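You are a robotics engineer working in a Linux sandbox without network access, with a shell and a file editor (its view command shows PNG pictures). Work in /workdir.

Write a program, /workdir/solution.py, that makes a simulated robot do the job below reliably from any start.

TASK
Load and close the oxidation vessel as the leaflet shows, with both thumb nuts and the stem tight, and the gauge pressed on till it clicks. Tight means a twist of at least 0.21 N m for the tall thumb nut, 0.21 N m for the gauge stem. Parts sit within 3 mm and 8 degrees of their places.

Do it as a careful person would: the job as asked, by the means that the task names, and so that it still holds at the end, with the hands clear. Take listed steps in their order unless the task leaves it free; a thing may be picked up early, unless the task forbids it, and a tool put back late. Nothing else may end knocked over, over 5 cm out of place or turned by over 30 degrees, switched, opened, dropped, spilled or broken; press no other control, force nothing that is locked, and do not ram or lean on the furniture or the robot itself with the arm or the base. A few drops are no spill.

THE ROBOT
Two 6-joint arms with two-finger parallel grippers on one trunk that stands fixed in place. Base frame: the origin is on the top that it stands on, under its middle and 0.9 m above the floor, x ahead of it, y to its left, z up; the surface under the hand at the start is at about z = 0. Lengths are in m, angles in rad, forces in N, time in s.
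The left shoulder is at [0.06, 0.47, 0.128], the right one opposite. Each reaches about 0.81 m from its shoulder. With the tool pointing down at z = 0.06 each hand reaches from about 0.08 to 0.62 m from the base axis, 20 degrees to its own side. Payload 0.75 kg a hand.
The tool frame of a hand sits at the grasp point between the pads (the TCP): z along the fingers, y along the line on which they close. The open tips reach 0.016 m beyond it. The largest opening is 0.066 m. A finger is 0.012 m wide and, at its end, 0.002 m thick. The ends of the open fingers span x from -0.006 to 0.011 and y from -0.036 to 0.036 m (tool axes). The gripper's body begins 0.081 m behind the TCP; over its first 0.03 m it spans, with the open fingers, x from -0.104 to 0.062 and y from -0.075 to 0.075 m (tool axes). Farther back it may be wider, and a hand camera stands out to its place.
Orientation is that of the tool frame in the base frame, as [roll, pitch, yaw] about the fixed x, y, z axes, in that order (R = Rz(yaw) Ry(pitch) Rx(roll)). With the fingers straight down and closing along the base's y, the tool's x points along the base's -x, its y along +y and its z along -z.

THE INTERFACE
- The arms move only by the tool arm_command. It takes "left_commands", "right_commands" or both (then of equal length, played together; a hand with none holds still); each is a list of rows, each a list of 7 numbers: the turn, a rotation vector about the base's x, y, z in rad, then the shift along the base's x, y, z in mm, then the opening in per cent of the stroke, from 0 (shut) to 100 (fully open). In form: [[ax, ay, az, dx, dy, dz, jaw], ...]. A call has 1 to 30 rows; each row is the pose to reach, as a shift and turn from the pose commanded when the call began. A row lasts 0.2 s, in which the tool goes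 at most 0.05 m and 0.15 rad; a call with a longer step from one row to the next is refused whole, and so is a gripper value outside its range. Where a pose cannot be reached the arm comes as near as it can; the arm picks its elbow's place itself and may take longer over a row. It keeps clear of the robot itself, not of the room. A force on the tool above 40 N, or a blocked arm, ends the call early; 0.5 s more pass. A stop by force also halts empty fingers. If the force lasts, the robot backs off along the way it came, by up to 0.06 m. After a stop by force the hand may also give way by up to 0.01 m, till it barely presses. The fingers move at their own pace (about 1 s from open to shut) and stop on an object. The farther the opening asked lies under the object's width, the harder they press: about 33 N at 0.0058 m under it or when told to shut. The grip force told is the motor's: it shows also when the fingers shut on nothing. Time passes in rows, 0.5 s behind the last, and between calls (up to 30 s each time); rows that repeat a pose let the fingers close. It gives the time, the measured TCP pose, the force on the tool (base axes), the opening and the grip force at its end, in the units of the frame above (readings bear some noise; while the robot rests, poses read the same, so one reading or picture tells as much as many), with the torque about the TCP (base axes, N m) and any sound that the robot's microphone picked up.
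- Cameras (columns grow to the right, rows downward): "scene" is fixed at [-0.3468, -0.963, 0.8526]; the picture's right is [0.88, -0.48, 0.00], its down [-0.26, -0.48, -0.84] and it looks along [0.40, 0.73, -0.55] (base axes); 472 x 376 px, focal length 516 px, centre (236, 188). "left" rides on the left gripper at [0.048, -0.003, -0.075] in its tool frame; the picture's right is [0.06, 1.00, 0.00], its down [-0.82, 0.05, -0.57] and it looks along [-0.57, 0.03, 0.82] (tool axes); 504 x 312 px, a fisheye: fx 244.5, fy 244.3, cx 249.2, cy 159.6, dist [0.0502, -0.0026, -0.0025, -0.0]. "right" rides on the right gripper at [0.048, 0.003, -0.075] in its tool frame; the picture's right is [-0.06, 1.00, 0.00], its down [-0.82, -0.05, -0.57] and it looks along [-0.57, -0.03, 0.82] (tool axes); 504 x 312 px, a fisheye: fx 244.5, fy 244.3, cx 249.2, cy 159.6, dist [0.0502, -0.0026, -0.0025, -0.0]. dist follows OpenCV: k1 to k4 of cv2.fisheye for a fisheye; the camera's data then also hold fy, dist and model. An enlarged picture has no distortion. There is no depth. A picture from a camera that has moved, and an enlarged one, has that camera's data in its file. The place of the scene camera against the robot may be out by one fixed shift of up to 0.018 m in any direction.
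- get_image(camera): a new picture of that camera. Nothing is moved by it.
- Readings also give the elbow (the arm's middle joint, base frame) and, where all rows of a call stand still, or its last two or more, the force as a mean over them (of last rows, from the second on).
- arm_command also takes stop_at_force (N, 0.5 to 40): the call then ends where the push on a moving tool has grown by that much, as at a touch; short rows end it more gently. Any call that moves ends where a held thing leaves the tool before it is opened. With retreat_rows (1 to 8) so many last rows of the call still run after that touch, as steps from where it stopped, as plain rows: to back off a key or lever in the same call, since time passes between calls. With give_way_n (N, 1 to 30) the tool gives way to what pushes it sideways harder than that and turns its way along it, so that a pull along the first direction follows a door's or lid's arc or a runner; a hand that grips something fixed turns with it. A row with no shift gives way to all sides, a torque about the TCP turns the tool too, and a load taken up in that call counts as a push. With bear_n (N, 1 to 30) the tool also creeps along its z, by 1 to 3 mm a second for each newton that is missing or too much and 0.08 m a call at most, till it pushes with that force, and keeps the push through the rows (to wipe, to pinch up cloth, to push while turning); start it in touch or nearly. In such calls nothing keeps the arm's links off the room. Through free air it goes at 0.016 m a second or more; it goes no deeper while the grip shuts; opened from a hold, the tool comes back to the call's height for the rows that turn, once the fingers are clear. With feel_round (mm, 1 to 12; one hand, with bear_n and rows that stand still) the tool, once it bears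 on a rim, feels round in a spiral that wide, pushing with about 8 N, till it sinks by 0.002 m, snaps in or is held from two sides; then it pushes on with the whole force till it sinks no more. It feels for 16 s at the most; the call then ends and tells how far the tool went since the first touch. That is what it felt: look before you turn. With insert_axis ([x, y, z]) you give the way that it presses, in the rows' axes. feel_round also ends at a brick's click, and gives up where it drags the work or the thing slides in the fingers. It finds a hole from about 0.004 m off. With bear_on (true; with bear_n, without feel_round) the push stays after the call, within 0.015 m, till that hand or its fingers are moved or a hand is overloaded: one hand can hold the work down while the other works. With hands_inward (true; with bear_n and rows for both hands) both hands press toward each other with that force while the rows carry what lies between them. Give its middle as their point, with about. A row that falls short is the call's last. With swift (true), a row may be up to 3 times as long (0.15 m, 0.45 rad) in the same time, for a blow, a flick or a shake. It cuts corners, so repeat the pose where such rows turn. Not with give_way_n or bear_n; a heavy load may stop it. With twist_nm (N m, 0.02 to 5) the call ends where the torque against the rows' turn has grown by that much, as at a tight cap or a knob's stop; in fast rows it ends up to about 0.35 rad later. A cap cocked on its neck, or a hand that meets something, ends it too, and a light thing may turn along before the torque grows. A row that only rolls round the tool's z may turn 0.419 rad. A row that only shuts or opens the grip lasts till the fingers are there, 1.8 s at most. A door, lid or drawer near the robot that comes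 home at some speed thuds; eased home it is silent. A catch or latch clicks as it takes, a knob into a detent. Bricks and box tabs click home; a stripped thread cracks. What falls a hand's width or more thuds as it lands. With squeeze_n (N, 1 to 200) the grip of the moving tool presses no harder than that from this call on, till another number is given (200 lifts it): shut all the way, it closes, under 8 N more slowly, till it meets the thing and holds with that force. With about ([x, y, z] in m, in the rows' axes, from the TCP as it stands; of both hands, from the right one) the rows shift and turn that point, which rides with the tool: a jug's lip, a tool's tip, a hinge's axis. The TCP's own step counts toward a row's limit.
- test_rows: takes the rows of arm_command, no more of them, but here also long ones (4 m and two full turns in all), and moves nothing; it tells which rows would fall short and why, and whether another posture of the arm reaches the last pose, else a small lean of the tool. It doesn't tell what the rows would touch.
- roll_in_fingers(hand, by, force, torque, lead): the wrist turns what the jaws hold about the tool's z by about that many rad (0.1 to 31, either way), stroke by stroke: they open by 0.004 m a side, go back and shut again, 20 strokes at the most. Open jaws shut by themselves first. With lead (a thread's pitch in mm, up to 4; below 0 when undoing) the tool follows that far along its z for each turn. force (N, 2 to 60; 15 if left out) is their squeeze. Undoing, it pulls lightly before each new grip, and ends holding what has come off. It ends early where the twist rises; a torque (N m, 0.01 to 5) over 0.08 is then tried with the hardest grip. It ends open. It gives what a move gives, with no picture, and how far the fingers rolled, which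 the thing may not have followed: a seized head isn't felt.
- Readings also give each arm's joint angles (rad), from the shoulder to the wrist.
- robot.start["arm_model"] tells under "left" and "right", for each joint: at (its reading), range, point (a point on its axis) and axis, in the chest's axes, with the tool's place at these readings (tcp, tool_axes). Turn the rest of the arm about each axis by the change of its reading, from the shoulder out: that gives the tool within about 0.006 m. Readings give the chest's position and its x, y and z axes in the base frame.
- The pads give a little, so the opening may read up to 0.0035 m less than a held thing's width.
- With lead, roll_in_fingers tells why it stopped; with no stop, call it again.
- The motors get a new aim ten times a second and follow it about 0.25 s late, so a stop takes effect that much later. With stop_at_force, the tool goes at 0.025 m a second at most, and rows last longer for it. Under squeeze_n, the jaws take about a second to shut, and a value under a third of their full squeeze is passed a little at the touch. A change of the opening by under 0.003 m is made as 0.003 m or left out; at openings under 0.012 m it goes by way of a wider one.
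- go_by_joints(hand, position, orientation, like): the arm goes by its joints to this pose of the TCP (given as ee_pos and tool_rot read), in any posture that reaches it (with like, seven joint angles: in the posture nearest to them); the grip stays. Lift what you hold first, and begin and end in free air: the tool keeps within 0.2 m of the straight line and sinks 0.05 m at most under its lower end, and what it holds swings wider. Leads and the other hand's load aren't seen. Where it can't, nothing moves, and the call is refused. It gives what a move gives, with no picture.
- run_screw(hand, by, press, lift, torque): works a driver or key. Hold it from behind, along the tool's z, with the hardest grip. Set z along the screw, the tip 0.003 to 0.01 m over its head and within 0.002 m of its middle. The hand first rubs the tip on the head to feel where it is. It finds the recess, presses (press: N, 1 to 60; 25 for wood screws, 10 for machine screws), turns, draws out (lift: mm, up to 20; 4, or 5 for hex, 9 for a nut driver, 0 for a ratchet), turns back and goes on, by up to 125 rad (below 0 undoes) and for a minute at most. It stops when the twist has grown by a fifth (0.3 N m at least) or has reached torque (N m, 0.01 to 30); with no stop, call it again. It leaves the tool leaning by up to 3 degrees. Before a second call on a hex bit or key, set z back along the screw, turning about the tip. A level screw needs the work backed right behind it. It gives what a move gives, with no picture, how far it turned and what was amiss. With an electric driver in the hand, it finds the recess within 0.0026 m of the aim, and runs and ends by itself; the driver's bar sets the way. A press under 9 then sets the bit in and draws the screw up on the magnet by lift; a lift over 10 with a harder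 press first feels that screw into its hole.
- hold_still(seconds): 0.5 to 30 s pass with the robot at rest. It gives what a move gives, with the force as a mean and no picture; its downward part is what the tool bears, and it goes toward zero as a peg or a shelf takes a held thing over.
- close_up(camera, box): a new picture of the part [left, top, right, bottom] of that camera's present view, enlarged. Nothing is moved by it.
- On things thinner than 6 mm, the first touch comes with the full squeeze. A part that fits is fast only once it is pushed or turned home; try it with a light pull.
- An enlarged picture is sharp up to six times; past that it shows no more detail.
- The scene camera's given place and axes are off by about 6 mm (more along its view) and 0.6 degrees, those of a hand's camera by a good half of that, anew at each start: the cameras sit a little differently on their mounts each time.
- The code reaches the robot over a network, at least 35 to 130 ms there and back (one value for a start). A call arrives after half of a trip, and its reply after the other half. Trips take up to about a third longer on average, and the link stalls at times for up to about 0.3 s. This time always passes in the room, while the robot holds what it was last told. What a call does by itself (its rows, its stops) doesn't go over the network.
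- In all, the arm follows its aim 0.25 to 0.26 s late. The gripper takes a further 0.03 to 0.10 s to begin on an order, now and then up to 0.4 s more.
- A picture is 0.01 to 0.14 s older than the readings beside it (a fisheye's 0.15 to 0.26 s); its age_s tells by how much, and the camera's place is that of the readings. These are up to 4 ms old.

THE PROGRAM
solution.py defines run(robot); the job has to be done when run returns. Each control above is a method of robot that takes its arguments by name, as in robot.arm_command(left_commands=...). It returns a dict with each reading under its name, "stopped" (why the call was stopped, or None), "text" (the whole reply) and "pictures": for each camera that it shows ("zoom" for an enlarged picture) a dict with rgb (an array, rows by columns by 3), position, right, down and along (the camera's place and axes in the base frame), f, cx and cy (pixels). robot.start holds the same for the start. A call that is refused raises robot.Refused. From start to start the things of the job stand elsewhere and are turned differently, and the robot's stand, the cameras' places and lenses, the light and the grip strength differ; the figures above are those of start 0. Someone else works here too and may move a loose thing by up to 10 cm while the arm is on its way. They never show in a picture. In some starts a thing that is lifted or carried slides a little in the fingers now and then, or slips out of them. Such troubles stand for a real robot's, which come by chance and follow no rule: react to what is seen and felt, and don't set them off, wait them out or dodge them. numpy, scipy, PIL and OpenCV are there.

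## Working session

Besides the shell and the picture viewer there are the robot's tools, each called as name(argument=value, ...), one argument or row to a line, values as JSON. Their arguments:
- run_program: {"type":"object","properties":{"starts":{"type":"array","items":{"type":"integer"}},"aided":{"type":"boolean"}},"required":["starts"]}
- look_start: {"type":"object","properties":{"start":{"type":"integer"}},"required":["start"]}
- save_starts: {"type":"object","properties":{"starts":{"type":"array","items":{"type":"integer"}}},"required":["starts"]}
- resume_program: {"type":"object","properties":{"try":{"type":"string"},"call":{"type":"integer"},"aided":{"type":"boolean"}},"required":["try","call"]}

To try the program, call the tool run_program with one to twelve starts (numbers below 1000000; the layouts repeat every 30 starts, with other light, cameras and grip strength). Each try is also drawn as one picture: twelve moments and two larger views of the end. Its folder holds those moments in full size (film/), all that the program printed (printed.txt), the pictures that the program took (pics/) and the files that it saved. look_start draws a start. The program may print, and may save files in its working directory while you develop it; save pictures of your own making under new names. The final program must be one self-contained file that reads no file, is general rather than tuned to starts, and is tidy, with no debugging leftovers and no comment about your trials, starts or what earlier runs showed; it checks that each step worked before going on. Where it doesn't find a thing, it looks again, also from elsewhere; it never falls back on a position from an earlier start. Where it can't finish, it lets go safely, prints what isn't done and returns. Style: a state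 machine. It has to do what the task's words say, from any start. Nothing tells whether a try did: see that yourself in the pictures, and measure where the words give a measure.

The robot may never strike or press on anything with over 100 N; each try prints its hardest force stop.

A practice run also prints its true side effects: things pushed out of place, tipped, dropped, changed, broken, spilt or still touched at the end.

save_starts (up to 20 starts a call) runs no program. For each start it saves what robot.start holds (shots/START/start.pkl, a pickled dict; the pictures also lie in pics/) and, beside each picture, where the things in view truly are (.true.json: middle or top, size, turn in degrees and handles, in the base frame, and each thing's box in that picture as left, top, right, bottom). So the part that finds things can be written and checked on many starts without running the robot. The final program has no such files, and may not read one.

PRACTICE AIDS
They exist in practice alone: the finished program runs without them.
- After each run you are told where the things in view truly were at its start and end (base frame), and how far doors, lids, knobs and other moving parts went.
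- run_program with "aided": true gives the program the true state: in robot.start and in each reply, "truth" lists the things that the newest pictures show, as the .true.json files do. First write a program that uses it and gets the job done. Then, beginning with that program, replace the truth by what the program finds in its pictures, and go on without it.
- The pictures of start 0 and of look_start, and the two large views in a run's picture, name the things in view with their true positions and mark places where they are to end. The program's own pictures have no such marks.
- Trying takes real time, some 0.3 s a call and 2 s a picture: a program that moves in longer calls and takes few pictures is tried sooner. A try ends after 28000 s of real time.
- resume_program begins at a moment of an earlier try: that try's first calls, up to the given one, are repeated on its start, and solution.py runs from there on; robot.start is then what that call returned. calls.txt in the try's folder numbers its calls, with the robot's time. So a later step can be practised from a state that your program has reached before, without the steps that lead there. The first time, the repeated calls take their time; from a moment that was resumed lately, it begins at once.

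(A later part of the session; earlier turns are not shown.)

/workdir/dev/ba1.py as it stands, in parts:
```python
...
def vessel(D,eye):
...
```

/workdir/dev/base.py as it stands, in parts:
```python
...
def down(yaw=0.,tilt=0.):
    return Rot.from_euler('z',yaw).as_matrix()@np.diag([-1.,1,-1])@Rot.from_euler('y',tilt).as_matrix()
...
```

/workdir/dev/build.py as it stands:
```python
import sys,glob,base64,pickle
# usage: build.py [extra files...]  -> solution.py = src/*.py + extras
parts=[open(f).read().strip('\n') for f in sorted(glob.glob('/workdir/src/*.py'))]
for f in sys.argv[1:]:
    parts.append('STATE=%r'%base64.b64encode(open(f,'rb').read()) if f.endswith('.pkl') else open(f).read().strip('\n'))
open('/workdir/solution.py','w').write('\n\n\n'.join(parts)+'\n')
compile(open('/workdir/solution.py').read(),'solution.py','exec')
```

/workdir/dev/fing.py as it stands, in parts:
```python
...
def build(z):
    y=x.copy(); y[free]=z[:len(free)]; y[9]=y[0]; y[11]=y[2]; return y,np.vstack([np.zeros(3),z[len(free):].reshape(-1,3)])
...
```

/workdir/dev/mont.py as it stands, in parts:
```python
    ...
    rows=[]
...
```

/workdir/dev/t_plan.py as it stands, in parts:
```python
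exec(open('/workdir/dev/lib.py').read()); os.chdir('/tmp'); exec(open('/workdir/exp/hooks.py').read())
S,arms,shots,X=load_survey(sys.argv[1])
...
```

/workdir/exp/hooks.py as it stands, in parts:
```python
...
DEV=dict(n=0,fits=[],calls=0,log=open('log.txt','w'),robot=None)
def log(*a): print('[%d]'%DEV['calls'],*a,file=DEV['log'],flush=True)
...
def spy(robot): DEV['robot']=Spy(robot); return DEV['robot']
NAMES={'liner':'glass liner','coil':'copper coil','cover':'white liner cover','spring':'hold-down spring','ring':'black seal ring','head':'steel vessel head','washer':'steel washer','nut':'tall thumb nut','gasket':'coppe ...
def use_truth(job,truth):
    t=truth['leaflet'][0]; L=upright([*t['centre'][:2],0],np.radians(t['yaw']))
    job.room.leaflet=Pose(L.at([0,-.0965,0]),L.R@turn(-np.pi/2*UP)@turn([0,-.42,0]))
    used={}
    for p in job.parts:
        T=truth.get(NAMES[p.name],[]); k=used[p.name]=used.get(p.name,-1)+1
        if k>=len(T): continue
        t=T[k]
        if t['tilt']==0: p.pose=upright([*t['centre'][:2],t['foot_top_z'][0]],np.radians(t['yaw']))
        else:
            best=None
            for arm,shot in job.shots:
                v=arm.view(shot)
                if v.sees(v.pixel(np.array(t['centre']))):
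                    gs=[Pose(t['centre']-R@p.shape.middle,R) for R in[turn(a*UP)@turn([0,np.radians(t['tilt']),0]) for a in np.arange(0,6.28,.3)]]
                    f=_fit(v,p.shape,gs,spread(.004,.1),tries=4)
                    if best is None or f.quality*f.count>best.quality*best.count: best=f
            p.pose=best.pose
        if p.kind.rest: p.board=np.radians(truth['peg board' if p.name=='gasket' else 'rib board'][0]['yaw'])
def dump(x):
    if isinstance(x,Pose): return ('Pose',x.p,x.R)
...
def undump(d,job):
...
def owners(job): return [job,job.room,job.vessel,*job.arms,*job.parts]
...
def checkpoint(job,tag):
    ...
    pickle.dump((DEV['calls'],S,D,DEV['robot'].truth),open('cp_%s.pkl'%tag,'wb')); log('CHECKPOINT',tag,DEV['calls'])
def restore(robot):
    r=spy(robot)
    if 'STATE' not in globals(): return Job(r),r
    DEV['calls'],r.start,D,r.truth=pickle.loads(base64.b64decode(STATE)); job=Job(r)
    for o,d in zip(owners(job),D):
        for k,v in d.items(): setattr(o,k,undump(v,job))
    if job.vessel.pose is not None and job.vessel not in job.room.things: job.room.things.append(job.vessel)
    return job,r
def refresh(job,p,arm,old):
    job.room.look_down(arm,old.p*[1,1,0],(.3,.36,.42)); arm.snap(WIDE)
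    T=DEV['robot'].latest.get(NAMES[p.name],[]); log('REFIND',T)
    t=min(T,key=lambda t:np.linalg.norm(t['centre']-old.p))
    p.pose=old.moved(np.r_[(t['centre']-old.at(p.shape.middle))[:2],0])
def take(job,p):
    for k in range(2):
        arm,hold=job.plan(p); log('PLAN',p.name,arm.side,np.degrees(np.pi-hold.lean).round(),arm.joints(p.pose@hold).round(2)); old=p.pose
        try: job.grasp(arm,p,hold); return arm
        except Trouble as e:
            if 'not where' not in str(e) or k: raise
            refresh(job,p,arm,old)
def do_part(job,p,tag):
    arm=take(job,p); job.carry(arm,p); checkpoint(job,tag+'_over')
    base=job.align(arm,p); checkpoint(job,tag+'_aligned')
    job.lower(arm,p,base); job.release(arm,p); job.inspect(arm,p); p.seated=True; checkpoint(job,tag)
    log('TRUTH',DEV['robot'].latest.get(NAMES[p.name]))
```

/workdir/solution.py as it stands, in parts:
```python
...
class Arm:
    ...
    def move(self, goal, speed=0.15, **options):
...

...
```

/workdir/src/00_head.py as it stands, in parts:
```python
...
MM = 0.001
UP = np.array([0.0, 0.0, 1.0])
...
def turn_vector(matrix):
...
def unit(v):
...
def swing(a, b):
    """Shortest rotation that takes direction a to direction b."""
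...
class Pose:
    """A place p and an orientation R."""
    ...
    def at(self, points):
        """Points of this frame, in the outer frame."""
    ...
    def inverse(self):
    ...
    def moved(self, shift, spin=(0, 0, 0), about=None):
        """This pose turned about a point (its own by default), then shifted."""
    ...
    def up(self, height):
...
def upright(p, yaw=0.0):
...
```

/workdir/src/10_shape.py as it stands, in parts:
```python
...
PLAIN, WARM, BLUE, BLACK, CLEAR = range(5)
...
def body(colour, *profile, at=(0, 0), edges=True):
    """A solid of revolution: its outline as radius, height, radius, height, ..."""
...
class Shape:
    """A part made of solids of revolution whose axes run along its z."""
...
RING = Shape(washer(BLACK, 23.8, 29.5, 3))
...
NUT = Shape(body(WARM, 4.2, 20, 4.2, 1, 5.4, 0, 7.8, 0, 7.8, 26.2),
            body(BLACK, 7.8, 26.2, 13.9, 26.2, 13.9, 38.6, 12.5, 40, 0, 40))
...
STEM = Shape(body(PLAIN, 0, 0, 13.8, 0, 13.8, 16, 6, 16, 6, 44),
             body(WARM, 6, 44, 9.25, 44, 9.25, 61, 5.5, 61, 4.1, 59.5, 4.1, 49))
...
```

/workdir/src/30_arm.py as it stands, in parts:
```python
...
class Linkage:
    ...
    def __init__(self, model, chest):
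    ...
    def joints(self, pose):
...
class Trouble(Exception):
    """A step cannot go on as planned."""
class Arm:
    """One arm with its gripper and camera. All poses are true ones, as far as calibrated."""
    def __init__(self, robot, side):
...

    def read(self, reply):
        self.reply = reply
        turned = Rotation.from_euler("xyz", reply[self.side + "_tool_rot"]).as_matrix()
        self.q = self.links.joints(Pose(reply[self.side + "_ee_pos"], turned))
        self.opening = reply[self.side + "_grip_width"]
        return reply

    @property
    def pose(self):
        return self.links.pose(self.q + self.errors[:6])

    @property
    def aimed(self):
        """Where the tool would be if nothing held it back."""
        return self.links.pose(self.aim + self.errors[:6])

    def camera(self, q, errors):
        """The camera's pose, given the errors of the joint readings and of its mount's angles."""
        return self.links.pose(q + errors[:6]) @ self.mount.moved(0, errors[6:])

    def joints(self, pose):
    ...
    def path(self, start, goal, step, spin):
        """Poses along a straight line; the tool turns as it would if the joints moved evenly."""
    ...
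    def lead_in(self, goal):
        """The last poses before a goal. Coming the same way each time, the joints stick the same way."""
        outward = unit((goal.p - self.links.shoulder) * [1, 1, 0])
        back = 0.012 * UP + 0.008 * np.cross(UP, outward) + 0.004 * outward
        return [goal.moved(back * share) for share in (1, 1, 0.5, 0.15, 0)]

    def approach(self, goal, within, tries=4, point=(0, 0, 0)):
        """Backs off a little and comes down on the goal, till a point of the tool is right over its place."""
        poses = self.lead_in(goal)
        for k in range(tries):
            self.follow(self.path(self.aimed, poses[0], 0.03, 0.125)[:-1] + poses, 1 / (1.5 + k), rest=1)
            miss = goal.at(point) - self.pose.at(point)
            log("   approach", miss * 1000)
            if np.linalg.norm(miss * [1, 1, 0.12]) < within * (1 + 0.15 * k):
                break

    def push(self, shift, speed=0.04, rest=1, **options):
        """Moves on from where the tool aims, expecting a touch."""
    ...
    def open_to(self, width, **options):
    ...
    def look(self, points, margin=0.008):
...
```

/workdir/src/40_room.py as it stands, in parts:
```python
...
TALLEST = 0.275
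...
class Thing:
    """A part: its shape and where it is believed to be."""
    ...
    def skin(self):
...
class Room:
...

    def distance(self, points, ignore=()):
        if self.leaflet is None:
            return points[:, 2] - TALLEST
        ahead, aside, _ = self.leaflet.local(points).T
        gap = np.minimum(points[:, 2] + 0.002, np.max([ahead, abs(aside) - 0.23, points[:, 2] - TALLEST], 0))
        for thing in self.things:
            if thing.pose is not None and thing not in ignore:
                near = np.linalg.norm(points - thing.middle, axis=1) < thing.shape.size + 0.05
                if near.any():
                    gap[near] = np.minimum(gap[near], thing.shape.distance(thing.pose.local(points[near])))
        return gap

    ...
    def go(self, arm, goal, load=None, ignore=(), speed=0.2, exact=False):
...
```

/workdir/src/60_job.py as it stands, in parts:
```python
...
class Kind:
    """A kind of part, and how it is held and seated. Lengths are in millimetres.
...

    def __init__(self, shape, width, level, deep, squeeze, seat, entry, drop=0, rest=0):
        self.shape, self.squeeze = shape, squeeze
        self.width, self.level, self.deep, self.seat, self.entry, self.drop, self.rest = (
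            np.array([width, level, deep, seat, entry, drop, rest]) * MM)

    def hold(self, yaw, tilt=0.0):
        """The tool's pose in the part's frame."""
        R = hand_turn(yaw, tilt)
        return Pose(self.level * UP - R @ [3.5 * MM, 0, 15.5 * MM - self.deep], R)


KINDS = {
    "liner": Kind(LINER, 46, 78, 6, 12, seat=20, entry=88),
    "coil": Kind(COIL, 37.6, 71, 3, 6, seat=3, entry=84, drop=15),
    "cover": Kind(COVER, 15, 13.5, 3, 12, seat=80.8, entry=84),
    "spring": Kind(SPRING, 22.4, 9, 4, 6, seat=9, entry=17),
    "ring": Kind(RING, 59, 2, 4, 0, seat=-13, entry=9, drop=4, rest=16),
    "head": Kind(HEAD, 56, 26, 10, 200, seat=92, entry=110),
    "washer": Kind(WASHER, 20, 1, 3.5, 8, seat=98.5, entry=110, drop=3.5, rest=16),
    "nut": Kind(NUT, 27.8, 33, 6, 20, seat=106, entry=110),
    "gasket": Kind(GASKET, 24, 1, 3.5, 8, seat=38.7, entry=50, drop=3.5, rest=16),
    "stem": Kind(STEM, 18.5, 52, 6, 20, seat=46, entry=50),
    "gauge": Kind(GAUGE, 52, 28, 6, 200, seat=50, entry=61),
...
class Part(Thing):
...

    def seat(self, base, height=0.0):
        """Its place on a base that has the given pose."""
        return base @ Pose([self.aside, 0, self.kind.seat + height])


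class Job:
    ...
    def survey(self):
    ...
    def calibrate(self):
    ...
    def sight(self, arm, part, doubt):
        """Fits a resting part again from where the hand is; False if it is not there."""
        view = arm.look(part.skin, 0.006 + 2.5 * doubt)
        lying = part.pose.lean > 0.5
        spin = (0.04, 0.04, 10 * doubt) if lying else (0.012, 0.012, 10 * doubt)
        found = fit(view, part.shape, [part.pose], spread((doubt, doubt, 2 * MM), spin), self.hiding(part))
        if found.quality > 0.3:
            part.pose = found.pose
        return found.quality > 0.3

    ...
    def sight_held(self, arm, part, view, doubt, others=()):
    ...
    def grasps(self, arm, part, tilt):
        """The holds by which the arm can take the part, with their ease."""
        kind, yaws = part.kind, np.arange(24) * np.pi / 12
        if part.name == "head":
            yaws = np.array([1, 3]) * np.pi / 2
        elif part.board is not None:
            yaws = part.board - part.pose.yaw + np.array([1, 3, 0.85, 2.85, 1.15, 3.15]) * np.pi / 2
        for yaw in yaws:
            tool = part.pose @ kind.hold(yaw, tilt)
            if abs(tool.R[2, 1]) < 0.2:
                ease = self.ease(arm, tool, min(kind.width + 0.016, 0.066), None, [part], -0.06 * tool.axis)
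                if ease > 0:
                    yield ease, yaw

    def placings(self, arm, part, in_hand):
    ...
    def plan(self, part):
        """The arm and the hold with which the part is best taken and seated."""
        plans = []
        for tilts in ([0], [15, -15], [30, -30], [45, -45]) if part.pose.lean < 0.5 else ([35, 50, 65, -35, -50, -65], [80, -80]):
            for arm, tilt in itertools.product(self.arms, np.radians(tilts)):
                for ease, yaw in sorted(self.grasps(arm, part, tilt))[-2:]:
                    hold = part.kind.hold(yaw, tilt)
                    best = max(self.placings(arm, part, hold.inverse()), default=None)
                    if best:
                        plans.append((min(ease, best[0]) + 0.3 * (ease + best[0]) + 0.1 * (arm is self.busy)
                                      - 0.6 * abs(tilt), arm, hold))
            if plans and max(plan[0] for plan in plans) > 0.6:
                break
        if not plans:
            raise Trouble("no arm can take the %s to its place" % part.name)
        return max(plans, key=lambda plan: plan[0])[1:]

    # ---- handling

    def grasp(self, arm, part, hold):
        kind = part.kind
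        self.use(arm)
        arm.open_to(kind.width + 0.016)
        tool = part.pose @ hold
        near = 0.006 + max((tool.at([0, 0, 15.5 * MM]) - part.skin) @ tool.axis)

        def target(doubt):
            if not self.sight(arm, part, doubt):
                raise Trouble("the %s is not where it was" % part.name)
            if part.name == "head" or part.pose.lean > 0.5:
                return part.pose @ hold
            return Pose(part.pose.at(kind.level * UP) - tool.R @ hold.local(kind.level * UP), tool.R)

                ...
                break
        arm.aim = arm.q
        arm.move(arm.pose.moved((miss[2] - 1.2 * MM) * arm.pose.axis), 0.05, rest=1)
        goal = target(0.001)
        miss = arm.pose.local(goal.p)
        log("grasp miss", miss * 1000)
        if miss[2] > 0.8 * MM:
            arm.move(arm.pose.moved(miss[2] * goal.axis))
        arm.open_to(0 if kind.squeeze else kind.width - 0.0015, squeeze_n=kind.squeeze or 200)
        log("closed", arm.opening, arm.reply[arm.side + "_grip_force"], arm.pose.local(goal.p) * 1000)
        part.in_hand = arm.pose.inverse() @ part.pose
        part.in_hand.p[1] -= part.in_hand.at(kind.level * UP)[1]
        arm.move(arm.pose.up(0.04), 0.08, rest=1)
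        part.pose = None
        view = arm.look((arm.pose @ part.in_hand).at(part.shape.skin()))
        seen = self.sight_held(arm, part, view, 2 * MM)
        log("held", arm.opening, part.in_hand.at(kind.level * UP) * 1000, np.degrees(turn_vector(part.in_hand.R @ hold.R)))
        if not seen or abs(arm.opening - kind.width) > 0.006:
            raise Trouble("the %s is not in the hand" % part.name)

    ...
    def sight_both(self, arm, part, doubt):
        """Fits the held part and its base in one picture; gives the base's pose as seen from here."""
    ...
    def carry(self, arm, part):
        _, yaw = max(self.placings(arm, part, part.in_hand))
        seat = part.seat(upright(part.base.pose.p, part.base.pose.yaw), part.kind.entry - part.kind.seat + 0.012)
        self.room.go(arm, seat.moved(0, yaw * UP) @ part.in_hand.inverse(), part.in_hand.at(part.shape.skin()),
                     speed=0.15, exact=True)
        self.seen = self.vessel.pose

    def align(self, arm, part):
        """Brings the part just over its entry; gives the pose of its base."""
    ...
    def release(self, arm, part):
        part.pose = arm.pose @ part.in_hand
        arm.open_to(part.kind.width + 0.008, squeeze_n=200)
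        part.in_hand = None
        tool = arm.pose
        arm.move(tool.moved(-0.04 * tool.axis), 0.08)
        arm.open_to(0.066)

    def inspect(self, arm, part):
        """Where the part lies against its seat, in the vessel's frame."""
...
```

```bash
cd /workdir
python3 - <<'E'
s=open('src/30_arm.py').read()
s=s.replace('''        outward = unit((goal.p - self.links.shoulder) * [1, 1, 0])
        back = 0.012 * UP + 0.008 * np.cross(UP, outward) + 0.004 * outward
        return [goal.moved(back * share) for share in (1, 1, 0.5, 0.15, 0)]
''','''        back = 0.012 * UP + 0.007 * unit(np.cross(UP, goal.p - self.links.shoulder))
        return [goal.moved(back * share) for share in (1, 1, 0.93, 0.8, 0.62, 0.42, 0.23, 0.08, 0)]
''')
s=s.replace("self.follow(self.path(self.aimed, poses[0], 0.03, 0.125)[:-1] + poses, 1 / (1.5 + k), rest=1)","self.follow(self.path(self.aimed, poses[0], 0.01, 0.1)[:-1] + poses, 1 / (1 + k), rest=1)")
open('src/30_arm.py','w').write(s)

s=open('src/60_job.py').read()
s=s.replace('''    def __init__(self, shape, width, level, deep, squeeze, seat, entry, drop=0, rest=0):
        self.shape, self.squeeze = shape, squeeze
        self.width, self.level, self.deep, self.seat, self.entry, self.drop, self.rest = (
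            np.array([width, level, deep, seat, entry, drop, rest]) * MM)
''','''    def __init__(self, shape, width, level, deep, squeeze, seat, entry, drop=0, rest=0, wall=0, room=16):
        self.shape, self.squeeze = shape, squeeze
        self.width, self.level, self.deep, self.seat, self.entry, self.drop, self.rest, self.wall, self.room = (
            np.array([width, level, deep, seat, entry, drop, rest, wall, room]) * MM)
''')
s=s.replace('''R @ [3.5 * MM, 0, 15.5 * MM - self.deep], R)''','''R @ [3.5 * MM, self.wall, 15.5 * MM - self.deep], R)''')
s=s.replace('''Kind(RING, 59, 2, 4, 0, seat=-13, entry=9, drop=4, rest=16)''','''Kind(RING, 5.7, 2, 1.5, 12, seat=-13, entry=9, drop=22, rest=16, wall=26.6, room=12)''')
s=s.replace('''Kind(STEM, 18.5, 52, 6, 20,''','''Kind(STEM, 18.5, 52, 4, 200,''').replace("Kind(NUT, 27.8, 33, 6, 20,","Kind(NUT, 27.8, 33, 5, 200,")
s=s.replace("arm.open_to(0 if kind.squeeze else kind.width - 0.0015, squeeze_n=kind.squeeze or 200)","arm.open_to(0, squeeze_n=kind.squeeze)")
s=s.replace("part.in_hand.p[1] -= part.in_hand.at(kind.level * UP)[1]","part.in_hand.p[1] += kind.wall - part.in_hand.at(kind.level * UP)[1]")
s=s.replace("arm.open_to(kind.width + 0.016)","arm.open_to(kind.width + kind.room)").replace("min(kind.width + 0.016, 0.066)","min(kind.width + kind.room, 0.066)")
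s=s.replace("arm.open_to(part.kind.width + 0.008, squeeze_n=200)","arm.open_to(part.kind.width + part.kind.room / 2, squeeze_n=200)")
s=s.replace('''        if part.name == "head":
            yaws = np.array([1, 3]) * np.pi / 2
''','''        if part.lying:
            low = part.pose.R.T @ -UP
            yaws = [np.arctan2(low[1], low[0]) + np.pi * (tilt > 0)]
        elif part.name == "head":
            yaws = np.array([1, 3]) * np.pi / 2 + np.pi / 2
''')
s=s.replace('''            if abs(tool.R[2, 1]) < 0.2:
                ease = self.ease(arm, tool, min(kind.width + kind.room, 0.066), None, [part], -0.06 * tool.axis)
                if ease > 0:
                    yield ease, yaw
''','''            ease = self.ease(arm, tool, min(kind.width + kind.room, 0.066), None, [part], -0.06 * tool.axis)
            if ease > 0:
                yield ease, yaw
''')
s=s.replace('''    def seat(self, base, height=0.0):''','''    @property
    def lying(self):
        return self.pose.lean > 0.5

    def seat(self, base, height=0.0):''')
s=s.replace("        lying = part.pose.lean > 0.5\n","").replace("if lying else","if part.lying else").replace('part.name == "head" or part.pose.lean > 0.5','part.name == "head" or part.lying')
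s=s.replace('''([0], [15, -15], [30, -30], [45, -45]) if part.pose.lean < 0.5 else ([35, 50, 65, -35, -50, -65], [80, -80]):''','''([0], [15, -15], [30, -30], [45, -45]):''')
s=s.replace('''    # ---- handling
''','''    def spots(self, part):
        """Free places on the table where a part can be stood, the handiest first."""
        grid = np.array(list(itertools.product(np.arange(0.14, 0.5, 0.025), np.arange(-0.36, 0.45, 0.025), [0])))
        gap = np.min([self.room.distance(grid + height * UP, [part], table=False) for height in (0.005, 0.04, 0.085)], 0)
        handy = 6 * np.minimum(gap, 0.075) - np.linalg.norm(grid - part.middle, axis=1) - 0.5 * abs(grid[:, 0] - 0.3)
        return [grid[k] for k in np.argsort(-handy) if gap[k] > 0.04]

    def standing(self, arm, part, in_hand, spots):
        """The best upright pose on one of the spots in which the arm can put the part down."""
        best = (0.0, None)
        for rank, spot in enumerate(spots):
            for k in range(12):
                pose = upright(spot, k * np.pi / 6)
                tool = pose @ in_hand.inverse()
                ease = self.ease(arm, tool, part.kind.width + part.kind.room, None, [part], -0.06 * tool.axis) - 0.01 * rank
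                if ease > best[0]:
                    best = ease, pose
            if best[0] > 0.7 - 0.02 * rank:
                break
        return best

    def plan_standing(self, part):
        """The arm and the hold with which a lying part is best stood up."""
        plans, spots = [], self.spots(part)[:60:3]
        for arm, side, slant in itertools.product(self.arms, (1, -1), np.radians([0, 20, 35, 50])):
            tilt = side * (part.pose.lean - slant)
            for ease, yaw in self.grasps(arm, part, tilt):
                hold = part.kind.hold(yaw, tilt)
                best = self.standing(arm, part, hold.inverse(), spots)[0]
                if best > 0:
                    plans.append((min(ease, best) + 0.3 * (ease + best) + 0.1 * (arm is self.busy) - 0.3 * abs(slant - 0.6), arm, hold))
        if not plans:
            raise Trouble("no arm can stand the %s up" % part.name)
        return max(plans, key=lambda plan: plan[0])[1:]

    # ---- handling

    def stand(self, arm, part):
        pose = self.standing(arm, part, part.in_hand, part.spots)[1]
        load = part.in_hand.at(part.shape.skin())
        self.room.go(arm, pose.up(0.025) @ part.in_hand.inverse(), load, speed=0.15, exact=True)
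        for doubt in (2 * MM, 1 * MM):
            if not self.sight_held(arm, part, arm.look(arm.pose.at(load)), doubt):
                raise Trouble("the %s has left the hand" % part.name)
            held = arm.pose @ part.in_hand
            log("standing", held.p, np.degrees(held.lean))
            if held.lean < 0.02:
                break
            arm.approach(Pose(pose.p + 0.012 * UP, swing(held.axis, UP) @ held.R) @ part.in_hand.inverse(), 4 * MM)
        arm.push(-((arm.pose @ part.in_hand).p[2] + 0.007) * UP)
        log("stood", (arm.pose @ part.in_hand).p, np.degrees((arm.pose @ part.in_hand).lean))
        self.release(arm, part)
        part.pose = upright(part.pose.p * [1, 1, 0], part.pose.yaw)
''')
s=s.replace("plans, spots = [], self.spots(part)[:60:3]","plans = []\n        spots = part.spots = self.spots(part)[:60:3]")
open('src/60_job.py','w').write(s)

s=open('src/40_room.py').read()
s=s.replace("def distance(self, points, ignore=()):","def distance(self, points, ignore=(), table=True):")
s=s.replace("""        gap = np.minimum(points[:, 2] + 0.002, np.max([ahead, abs(aside) - 0.23, points[:, 2] - TALLEST], 0))
""","""        gap = np.max([ahead, abs(aside) - 0.23, points[:, 2] - TALLEST], 0)
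        if table:
            gap = np.minimum(gap, points[:, 2] + 0.008)
""").replace("thing.shape.size + 0.05","thing.shape.size + 0.08")
open('src/40_room.py','w').write(s)

s=open('dev/build.py').read()
s=s.replace("'STATE=%r'%base64","'STATES=globals().get(\"STATES\",[])+[%r]'%base64")
open('dev/build.py','w').write(s)

s=open('exp/hooks.py').read()
a=s.index('def restore('); b=s.index('def refresh(')
s=s[:a]+'''def restore(robot):
    r=spy(robot); fresh=robot.start['clock']<.01
    for blob in globals().get('STATES',[]):
        calls,S,D,truth=pickle.loads(base64.b64decode(blob))
        if not fresh or np.allclose(S['right_ee_pos'],robot.start['right_ee_pos'],atol=.001): break
    else: return Job(r),r
    r.truth=truth
    if not fresh: DEV['calls'],r.start=calls,S
    job=Job(r)
    for o,d in zip(owners(job),D):
        for k,v in d.items():
            if not(fresh and k in('q','aim','slack','opening','jaw','reply','busy')): setattr(o,k,undump(v,job))
    if job.vessel.pose is not None and job.vessel not in job.room.things: job.room.things.append(job.vessel)
    add_boards(job,truth)
    return job,r
def add_boards(job,truth):
    for nm,L,W,H in(('rib board',190,76,8),('peg board',220,60,8)):
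        if nm in truth and not any(t.name==nm for t in job.room.things):
            t=truth[nm][0]; job.room.things.append(Thing(nm,Shape(*[body(PLAIN,0,0,W/2+3,0,W/2+3,1,0,1,at=(x,0)) for x in np.linspace(W/2-L/2,L/2-W/2,6)]),upright([*t['centre'][:2],0],np.radians(t['yaw']))))
_follow=Arm.follow
def follow(self,poses,*a,**k):
    q0=self.q; ok=_follow(self,poses,*a,**k); g=poses[-1]; e=turn_vector(self.pose.R@g.R.T)
    if np.linalg.norm(e)>.035: log('      big miss',self.side,((self.pose.p-g.p)*1000).round(1),np.degrees(e).round(1),'q0',q0.round(2),'q',self.q.round(2),'dq',((self.q-self.joints(g))*1000).round())
    return ok
Arm.follow=follow
'''+s[b:]
s=s.replace("arm,hold=job.plan(p); log('PLAN'","arm,hold=(job.plan_standing if p.lying else job.plan)(p); log('PLAN'")
s=s.replace('''def do_part(job,p,tag):
''','''def bring(job,p,tag):
    if p.lying: job.stand(take(job,p),p); checkpoint(job,tag+'_stood')
    arm=take(job,p); job.carry(arm,p)
    base=job.align(arm,p); checkpoint(job,tag+'_aligned'); return arm,base
def do_part(job,p,tag):
    arm,base=bring(job,p,tag)
''').replace('''    arm=take(job,p); job.carry(arm,p); checkpoint(job,tag+'_over')
    base=job.align(arm,p); checkpoint(job,tag+'_aligned')
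''','')
s=s.replace("if p.kind.rest: p.board=np.radians(truth['peg board' if p.name=='gasket' else 'rib board'][0]['yaw'])","if p.kind.rest: p.board=np.radians(truth['peg board' if p.name=='gasket' else 'rib board'][0]['yaw'])\n    add_boards(job,truth)")
open('exp/hooks.py','w').write(s)
E
grep -n "head" src/60_job.py | head -20
```

```text
37:    "head": Kind(HEAD, 56, 26, 10, 200, seat=92, entry=110),
72:        liner, head = Part("liner", self.vessel), Part("head", self.vessel)
73:        cover, stem = Part("cover", liner), Part("stem", head)
74:        self.parts = [liner, Part("coil", liner), cover, Part("spring", cover), Part("ring", cover), head,
76:                      Part("gasket", head), stem, Part("gauge", stem)]
175:        elif part.name == "head":
188:        count = 2 if part.name == "head" else 24
280:            if part.name == "head" or part.lying:
316:        if part.name == "head":
```

```bash
cd /workdir; python3 - <<'E'
s=open('src/60_job.py').read()
s=s.replace("yaws = np.array([1, 3]) * np.pi / 2 + np.pi / 2","yaws = np.array([1, 3, 0.7, 2.7, 1.3, 3.3]) * np.pi / 2")
s=s.replace('''        self.room.go(arm, seat.moved(0, yaw * UP) @''','''        if part.name in ("ring", "head"):
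            seat.p[2] = 0.13
        self.room.go(arm, seat.moved(0, yaw * UP) @''')
open('src/60_job.py','w').write(s)
E
cat > exp/e10.py <<'E'
def tz(p): 
    T=DEV['robot'].latest.get(NAMES[p.name],[]); return [(t['centre'],t['yaw'],t['tilt'],t['foot_top_z']) for t in T]
def screw(job,p,tag):
    arm,base=bring(job,p,tag); arm.aim=arm.q
    for d in (.010,.006):
        arm.push(-d*UP); base=job.sight_both(arm,p,2*MM)
        log('pushed',((arm.pose@p.in_hand).p-p.seat(base).p)*1000,arm.reply[arm.side+'_wrist_force'],tz(p))
    checkpoint(job,tag+'_on')
    for k in range(10):
        r=arm.read(arm.robot.roll_in_fingers(hand=arm.side,by=6.3,lead=1.25,torque=.3)); arm.aim=arm.q
        log('ROLL',arm.pose.p,arm.q.round(2),arm.opening,{k:v for k,v in r.items() if not k.startswith(('left_','right_','chest','truth','text','pictures'))})
        arm.look(p.seat(base).at(p.shape.skin()),.02); log('   ',tz(p))
        if 'tight' in r['text'] or r['stopped']: break
    print(r['text'][-600:])
    arm.jaw=100.; arm.open_to(p.kind.width+.016); arm.move(arm.pose.up(.04),.08,rest=1); job.inspect(arm,p); p.seated=True; checkpoint(job,tag)
def run(robot):
    job,r=restore(robot)
    try:
        if job.vessel.pose is None:
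            job.survey(); job.calibrate(); use_truth(job,r.truth); checkpoint(job,'cal')
        x=robot.start['right_ee_pos'][0]
        todo=[0,2,3,4,5,6,8] if abs(x-.2852)<.002 else [5,10,11] if abs(x-.3457)<.002 else [6,8]
        if todo[0]: KINDS['head'].seat=.088
        if todo[0]==6: KINDS['washer'].seat=.088; KINDS['washer'].drop=.012
        for i in todo:
            p=job.parts[i]
            if not p.seated: (screw if p.name in('nut','stem') else do_part)(job,p,'p%d'%i)
    except Trouble as e: print('TROUBLE',e)
E
mkdir -p cal; cp runs/019_start4/cp_cal.pkl cal/4.pkl; cp runs/019_start0/cp_cal.pkl cal/0.pkl; python3 dev/build.py cal/*.pkl exp/hooks.py exp/e10.py; ls -la solution.py
cat > dev/t_plan.py <<'E'
exec(open('/workdir/dev/lib.py').read()); os.chdir('/tmp'); exec(open('/workdir/exp/hooks.py').read())
for f in sys.argv[1:]:
    blob=open('/workdir/'+f,'rb').read(); STATES=[base64.b64encode(blob)]
    class R: start=pickle.loads(blob)[1]; Refused=None
    job,r=restore(R)
    for p in job.parts:
        t=time.time()
        try:
            if p.lying:
                arm,hold=job.plan_standing(p); tool=p.pose@hold; p.pose=job.standing(arm,p,hold.inverse(),p.spots)[1]
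                print(' stand',p.name,arm.side,arm.joints(tool).round(2),np.degrees(np.pi-hold.lean).round(),p.pose.p,round(time.time()-t,1))
            arm,hold=job.plan(p); tool=p.pose@hold; print(p.name,arm.side,arm.joints(tool).round(2),np.degrees(np.pi-hold.lean).round(),round(time.time()-t,1))
        except Trouble as e: print(e)
        p.pose=p.seat(p.base.pose); p.seated=True
E
python3 dev/t_plan.py cal/4.pkl cal/0.pkl
```

```text
-rw-r--r-- 1 agent agent 1431441 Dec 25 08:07 solution.py
liner left [-0.7   0.85  1.09  0.05  1.32 -1.82] 0.0 0.1
coil left [-0.38  0.74  0.91  0.05  1.39 -2.3 ] 0.0 0.1
cover right [ 0.99  0.51  0.67 -0.08  1.41 -1.78] 0.0 0.1
spring left [-1.35  0.84  1.32  0.05  1.09 -0.58] 0.0 0.2
ring left [-0.95  1.32  2.01  0.05  0.86 -1.43] 0.0 0.1
head right [ 0.69  1.24  1.9  -0.08  0.91 -0.07] 0.0 0.0
washer left [-1.02  1.2   1.87  0.05  0.9  -1.26] 0.0 0.1
washer left [-1.19  1.13  1.79  0.38  0.82 -1.4 ] 15.0 0.7
 stand nut left [-1.08  1.15  1.96 -0.62  1.06  2.25] 46.0 [0.14  0.115 0.   ] 0.8
nut left [-1.37  1.17  1.76  0.05  0.97 -0.34] 0.0 1.0
 stand nut right [0.62 1.09 1.88 0.11 1.37 0.27] 54.0 [ 0.265 -0.335  0.   ] 0.9
nut right [ 0.61  1.51  2.19 -0.08  0.89  0.1 ] 0.0 1.0
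gasket right [ 1.34  1.31  2.01 -0.08  0.87  0.94] 0.0 0.1
no arm can stand the stem up
gauge right [ 0.87  0.84  1.26  0.15  1.3  -2.17] 15.0 0.3
liner right [ 0.86  0.93  1.21 -0.03  1.29  1.22] 0.0 0.1
coil left [-0.97  1.05  1.42 -0.04  1.2   1.06] 0.0 0.0
cover left [-0.53  0.93  1.43 -0.04  1.07  1.45] 0.0 0.1
spring left [-1.01  1.61  2.4  -0.04  0.78 -0.01] 0.0 0.1
ring left [-1.47  1.39  2.1  -0.04  0.86 -1.51] 0.0 0.1
head right [ 0.51  1.48  2.22 -0.03  0.84  0.79] 0.0 0.0
washer left [-1.48  1.13  1.75 -0.04  0.95 -1.77] 0.0 0.2Traceback (most recent call last):
  File "/workdir/dev/t_plan.py", line 9, in <module>
    if p.lying:
       ^^^^^^^
  File "/workdir/src/60_job.py", line 58, in lying
    return self.pose.lean > 0.5
           ^^^^^^^^^^^^^^
AttributeError: 'NoneType' object has no attribute 'lean'
```

run_program(
  starts=[4,0,1],
  aided=true,
)

```text
start 4: the program ran to its end; ended at 636 s after 232 calls; force stops 0; side effects: none; picture: runs/021_start4/film.png
truly, at the start (base frame, m): glass liner middle [0.443, 0.158, 0.042], turned 153.0 degrees; copper coil middle [0.55, 0.285, 0.037], turned 124.0 degrees; white liner cover middle [0.388, -0.012, 0.009], turned 159.0 degrees; hold-down spring middle [0.171, 0.017, 0.008], turned -180.0 degrees; black seal ring middle [0.23, 0.248, 0.018], turned -77.0 degrees; steel vessel head middle [0.322, -0.268, 0.025], turned -73.0 degrees; steel washer middle [0.246, 0.18, 0.017], turned -77.0 degrees; steel washer middle [0.257, 0.132, 0.017], turned -77.0 degrees; copper gasket middle [0.137, -0.175, 0.017], turned -67.0 degrees; tall thumb nut middle [0.097, 0.147, 0.012], turned -173.0 degrees; tall thumb nut middle [0.221, -0.314, 0.014], turned -167.0 degrees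; gauge stem middle [0.396, -0.092, 0.012], turned 53.0 degrees; pressure gauge middle [0.328, -0.105, 0.02], turned -115.0 degrees; rib board middle [0.244, 0.19, 0.008], turned -77.0 degrees; peg board middle [0.132, -0.164, 0.011], turned -67.0 degrees; leaflet middle [0.586, -0.168, 0.133], turned -79.0 degrees
truly, at the end (base frame, m): glass liner middle [0.29, 0.02, 0.062], turned -100.0 degrees; copper coil middle [0.55, 0.285, 0.037], turned 124.0 degrees; white liner cover middle [0.29, 0.02, 0.11], turned -152.0 degrees; hold-down spring middle [0.459, -0.081, 0.008], turned 146.0 degrees; black seal ring middle [0.289, 0.019, 0.091], turned 76.0 degrees; steel vessel head middle [0.29, 0.022, 0.119], turned -90.0 degrees; steel washer middle [0.289, 0.083, 0.098], turned -167.0 degrees; steel washer middle [0.257, 0.132, 0.017], turned -77.0 degrees; copper gasket middle [0.137, -0.175, 0.017], turned -67.0 degrees; tall thumb nut middle [0.29, 0.082, 0.119], turned -56.0 degrees; tall thumb nut middle [0.221, -0.314, 0.014], turned -167.0 degrees; gauge stem middle [0.396, -0.093, 0.012], turned 47.0 degrees; pressure gauge middle [0.328, -0.105, 0.02], turned -115.0 degrees; rib board middle [0.244, 0.19, 0.008], turned -77.0 degrees; steel ball pot middle [0.307, -0.602, 0.016], turned -78.0 degrees; peg board middle [0.132, -0.164, 0.011], turned -67.0 degrees
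045, 1.459, -0.101]
left_elbow: [0.1399, 0.3289, 0.3881]
right_ee_pos: [0.3008, -0.4807, 0.3484]
right_tool_rot: [-3.096, 0.218, 3.122]
right_wrist_force: [0.1, 0.1, -0.4]
right_mean force: [0.06, 0.07, 0.19]
right_moment: [-0.01, -0.01, -0.01]
right_grip_width: 0.0626
right_grip_force: 0.1
right_joint angles: [-0.005, -0.452, 0.0, 1.614, -0.049, 1.763, 0.003]
right_elbow: [-0.0171, -0.47, 0.4242]
chest position: [-0.0001, 0.0002, 0.1279]
chest axes: [[1.0, 0.0, 0.0], [0.0, 1.0, 0.0], [0.0, 0.0, 1.0]]
fingers rolled: 5.079
strokes: 4
stopped: the twist at the wrist rose to the torque asked for

start 0: the program ran to its end; ended at 365 s after 105 calls; force stops 0; side effects: none; picture: runs/021_start0/film.png
truly, at the start (base frame, m): glass liner middle [0.368, -0.113, 0.042], turned 10.0 degrees; copper coil middle [0.3, 0.113, 0.037], turned -103.0 degrees; white liner cover middle [0.444, 0.242, 0.009], turned -85.0 degrees; hold-down spring middle [0.162, 0.303, 0.008], turned -74.0 degrees; black seal ring middle [0.081, 0.216, 0.018], turned -89.0 degrees; steel vessel head middle [0.276, -0.347, 0.025], turned 48.0 degrees; copper gasket middle [0.108, -0.165, 0.017], turned -81.0 degrees; tall thumb nut middle [0.08, -0.042, 0.016], turned 87.0 degrees; tall thumb nut middle [0.328, -0.041, 0.012], turned -37.0 degrees; gauge stem middle [0.327, -0.196, 0.012], turned -126.0 degrees; pressure gauge middle [0.215, -0.136, 0.02], turned 123.0 degrees; leaflet middle [0.55, -0.171, 0.133], turned -99.0 degrees; rib board middle [0.082, 0.156, 0.008], turned -89.0 degrees; peg board middle [0.106, -0.153, 0.011], turned -81.0 degrees
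truly, at the end (base frame, m): glass liner middle [0.368, -0.113, 0.042], turned 10.0 degrees; copper coil middle [0.3, 0.113, 0.037], turned -103.0 degrees; white liner cover middle [0.444, 0.242, 0.009], turned -85.0 degrees; hold-down spring middle [0.162, 0.303, 0.008], turned -74.0 degrees; black seal ring middle [0.081, 0.216, 0.018], turned -89.0 degrees; steel vessel head middle [0.241, -0.03, 0.113], turned 90.0 degrees; steel washer middle [0.082, 0.146, 0.017], turned -89.0 degrees; steel washer middle [0.083, 0.096, 0.017], turned -89.0 degrees; tall thumb nut middle [0.08, -0.043, 0.016], turned 90.0 degrees; tall thumb nut middle [0.328, -0.041, 0.012], turned -37.0 degrees; gauge stem middle [0.241, -0.03, 0.165], turned 151.0 degrees; pressure gauge middle [0.215, -0.136, 0.02], turned 123.0 degrees; peg board middle [0.106, -0.154, 0.011], turned -81.0 degrees; rib board middle [0.082, 0.156, 0.008], turned -89.0 degrees; leaflet middle [0.55, -0.171, 0.133], turned -99.0 degrees
eft_grip_force: 0.1
left_joint angles: [-0.028, -0.476, 0.0, 1.662, 0.065, 1.745, -0.002]
left_elbow: [-0.0248, 0.4681, 0.4219]
right_ee_pos: [0.2427, -0.0291, 0.1672]
right_tool_rot: [3.138, -0.007, 1.263]
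right_wrist_force: [-0.2, 0.8, 0.9]
right_moment: [-0.05, -0.06, 0.01]
right_grip_width: 0.0125
right_grip_force: 10.5
right_joint angles: [1.18, 0.417, 0.0, 1.192, -0.003, 1.524, 3.058]
right_elbow: [0.1268, -0.307, 0.3779]
chest position: [-0.0001, 0.0, 0.128]
chest axes: [[1.0, 0.0, 0.0], [0.0, 1.0, 0.0], [0.0, 0.0, 1.0]]
fingers rolled: 1.065
strokes: 2
stopped: the grip shut on nothing

start 1: the program ran to its end; ended at 166 s after 89 calls; force stops 0; side effects: none; picture: runs/021_start1/film.png
truly, at the start (base frame, m): glass liner middle [0.298, -0.161, 0.042], turned 103.0 degrees; copper coil middle [0.305, 0.19, 0.037], turned -3.0 degrees; white liner cover middle [0.315, 0.086, 0.009], turned 5.0 degrees; hold-down spring middle [0.377, 0.071, 0.008], turned -152.0 degrees; black seal ring middle [0.147, 0.203, 0.018], turned -85.0 degrees; steel vessel head middle [0.272, -0.282, 0.025], turned 10.0 degrees; steel washer middle [0.154, 0.133, 0.017], turned -85.0 degrees; steel washer middle [0.158, 0.083, 0.017], turned -85.0 degrees; copper gasket middle [0.091, -0.261, 0.017], turned -80.0 degrees; tall thumb nut middle [0.11, -0.075, 0.012], turned 42.0 degrees; tall thumb nut middle [0.047, -0.217, 0.017], turned -103.0 degrees; gauge stem middle [0.386, 0.001, 0.012], turned 81.0 degrees; pressure gauge middle [0.139, -0.16, 0.02], turned 156.0 degrees; rib board middle [0.153, 0.143, 0.008], turned -85.0 degrees; leaflet middle [0.551, -0.076, 0.133], turned -81.0 degrees; peg board middle [0.088, -0.249, 0.011], turned -80.0 degrees
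truly, at the end (base frame, m): glass liner middle [0.298, -0.161, 0.042], turned 103.0 degrees; copper coil middle [0.305, 0.19, 0.037], turned -3.0 degrees; white liner cover middle [0.315, 0.086, 0.009], turned 5.0 degrees; hold-down spring middle [0.377, 0.071, 0.008], turned -152.0 degrees; black seal ring middle [0.147, 0.205, 0.018], turned -85.0 degrees; steel vessel head middle [0.272, -0.282, 0.025], turned 10.0 degrees; steel washer middle [0.24, 0.033, 0.089], turned -27.0 degrees; steel washer middle [0.158, 0.085, 0.017], turned -85.0 degrees; copper gasket middle [0.091, -0.261, 0.017], turned -80.0 degrees; tall thumb nut middle [0.11, -0.075, 0.012], turned 42.0 degrees; tall thumb nut middle [0.047, -0.217, 0.017], turned -103.0 degrees; gauge stem middle [0.386, 0.001, 0.012], turned 81.0 degrees; pressure gauge middle [0.139, -0.16, 0.02], turned 156.0 degrees; rib board middle [0.152, 0.145, 0.008], turned -85.0 degrees; leaflet middle [0.551, -0.076, 0.133], turned -81.0 degrees; peg board middle [0.088, -0.249, 0.011], turned -80.0 degrees
TROUBLE no arm can stand the nut up
```

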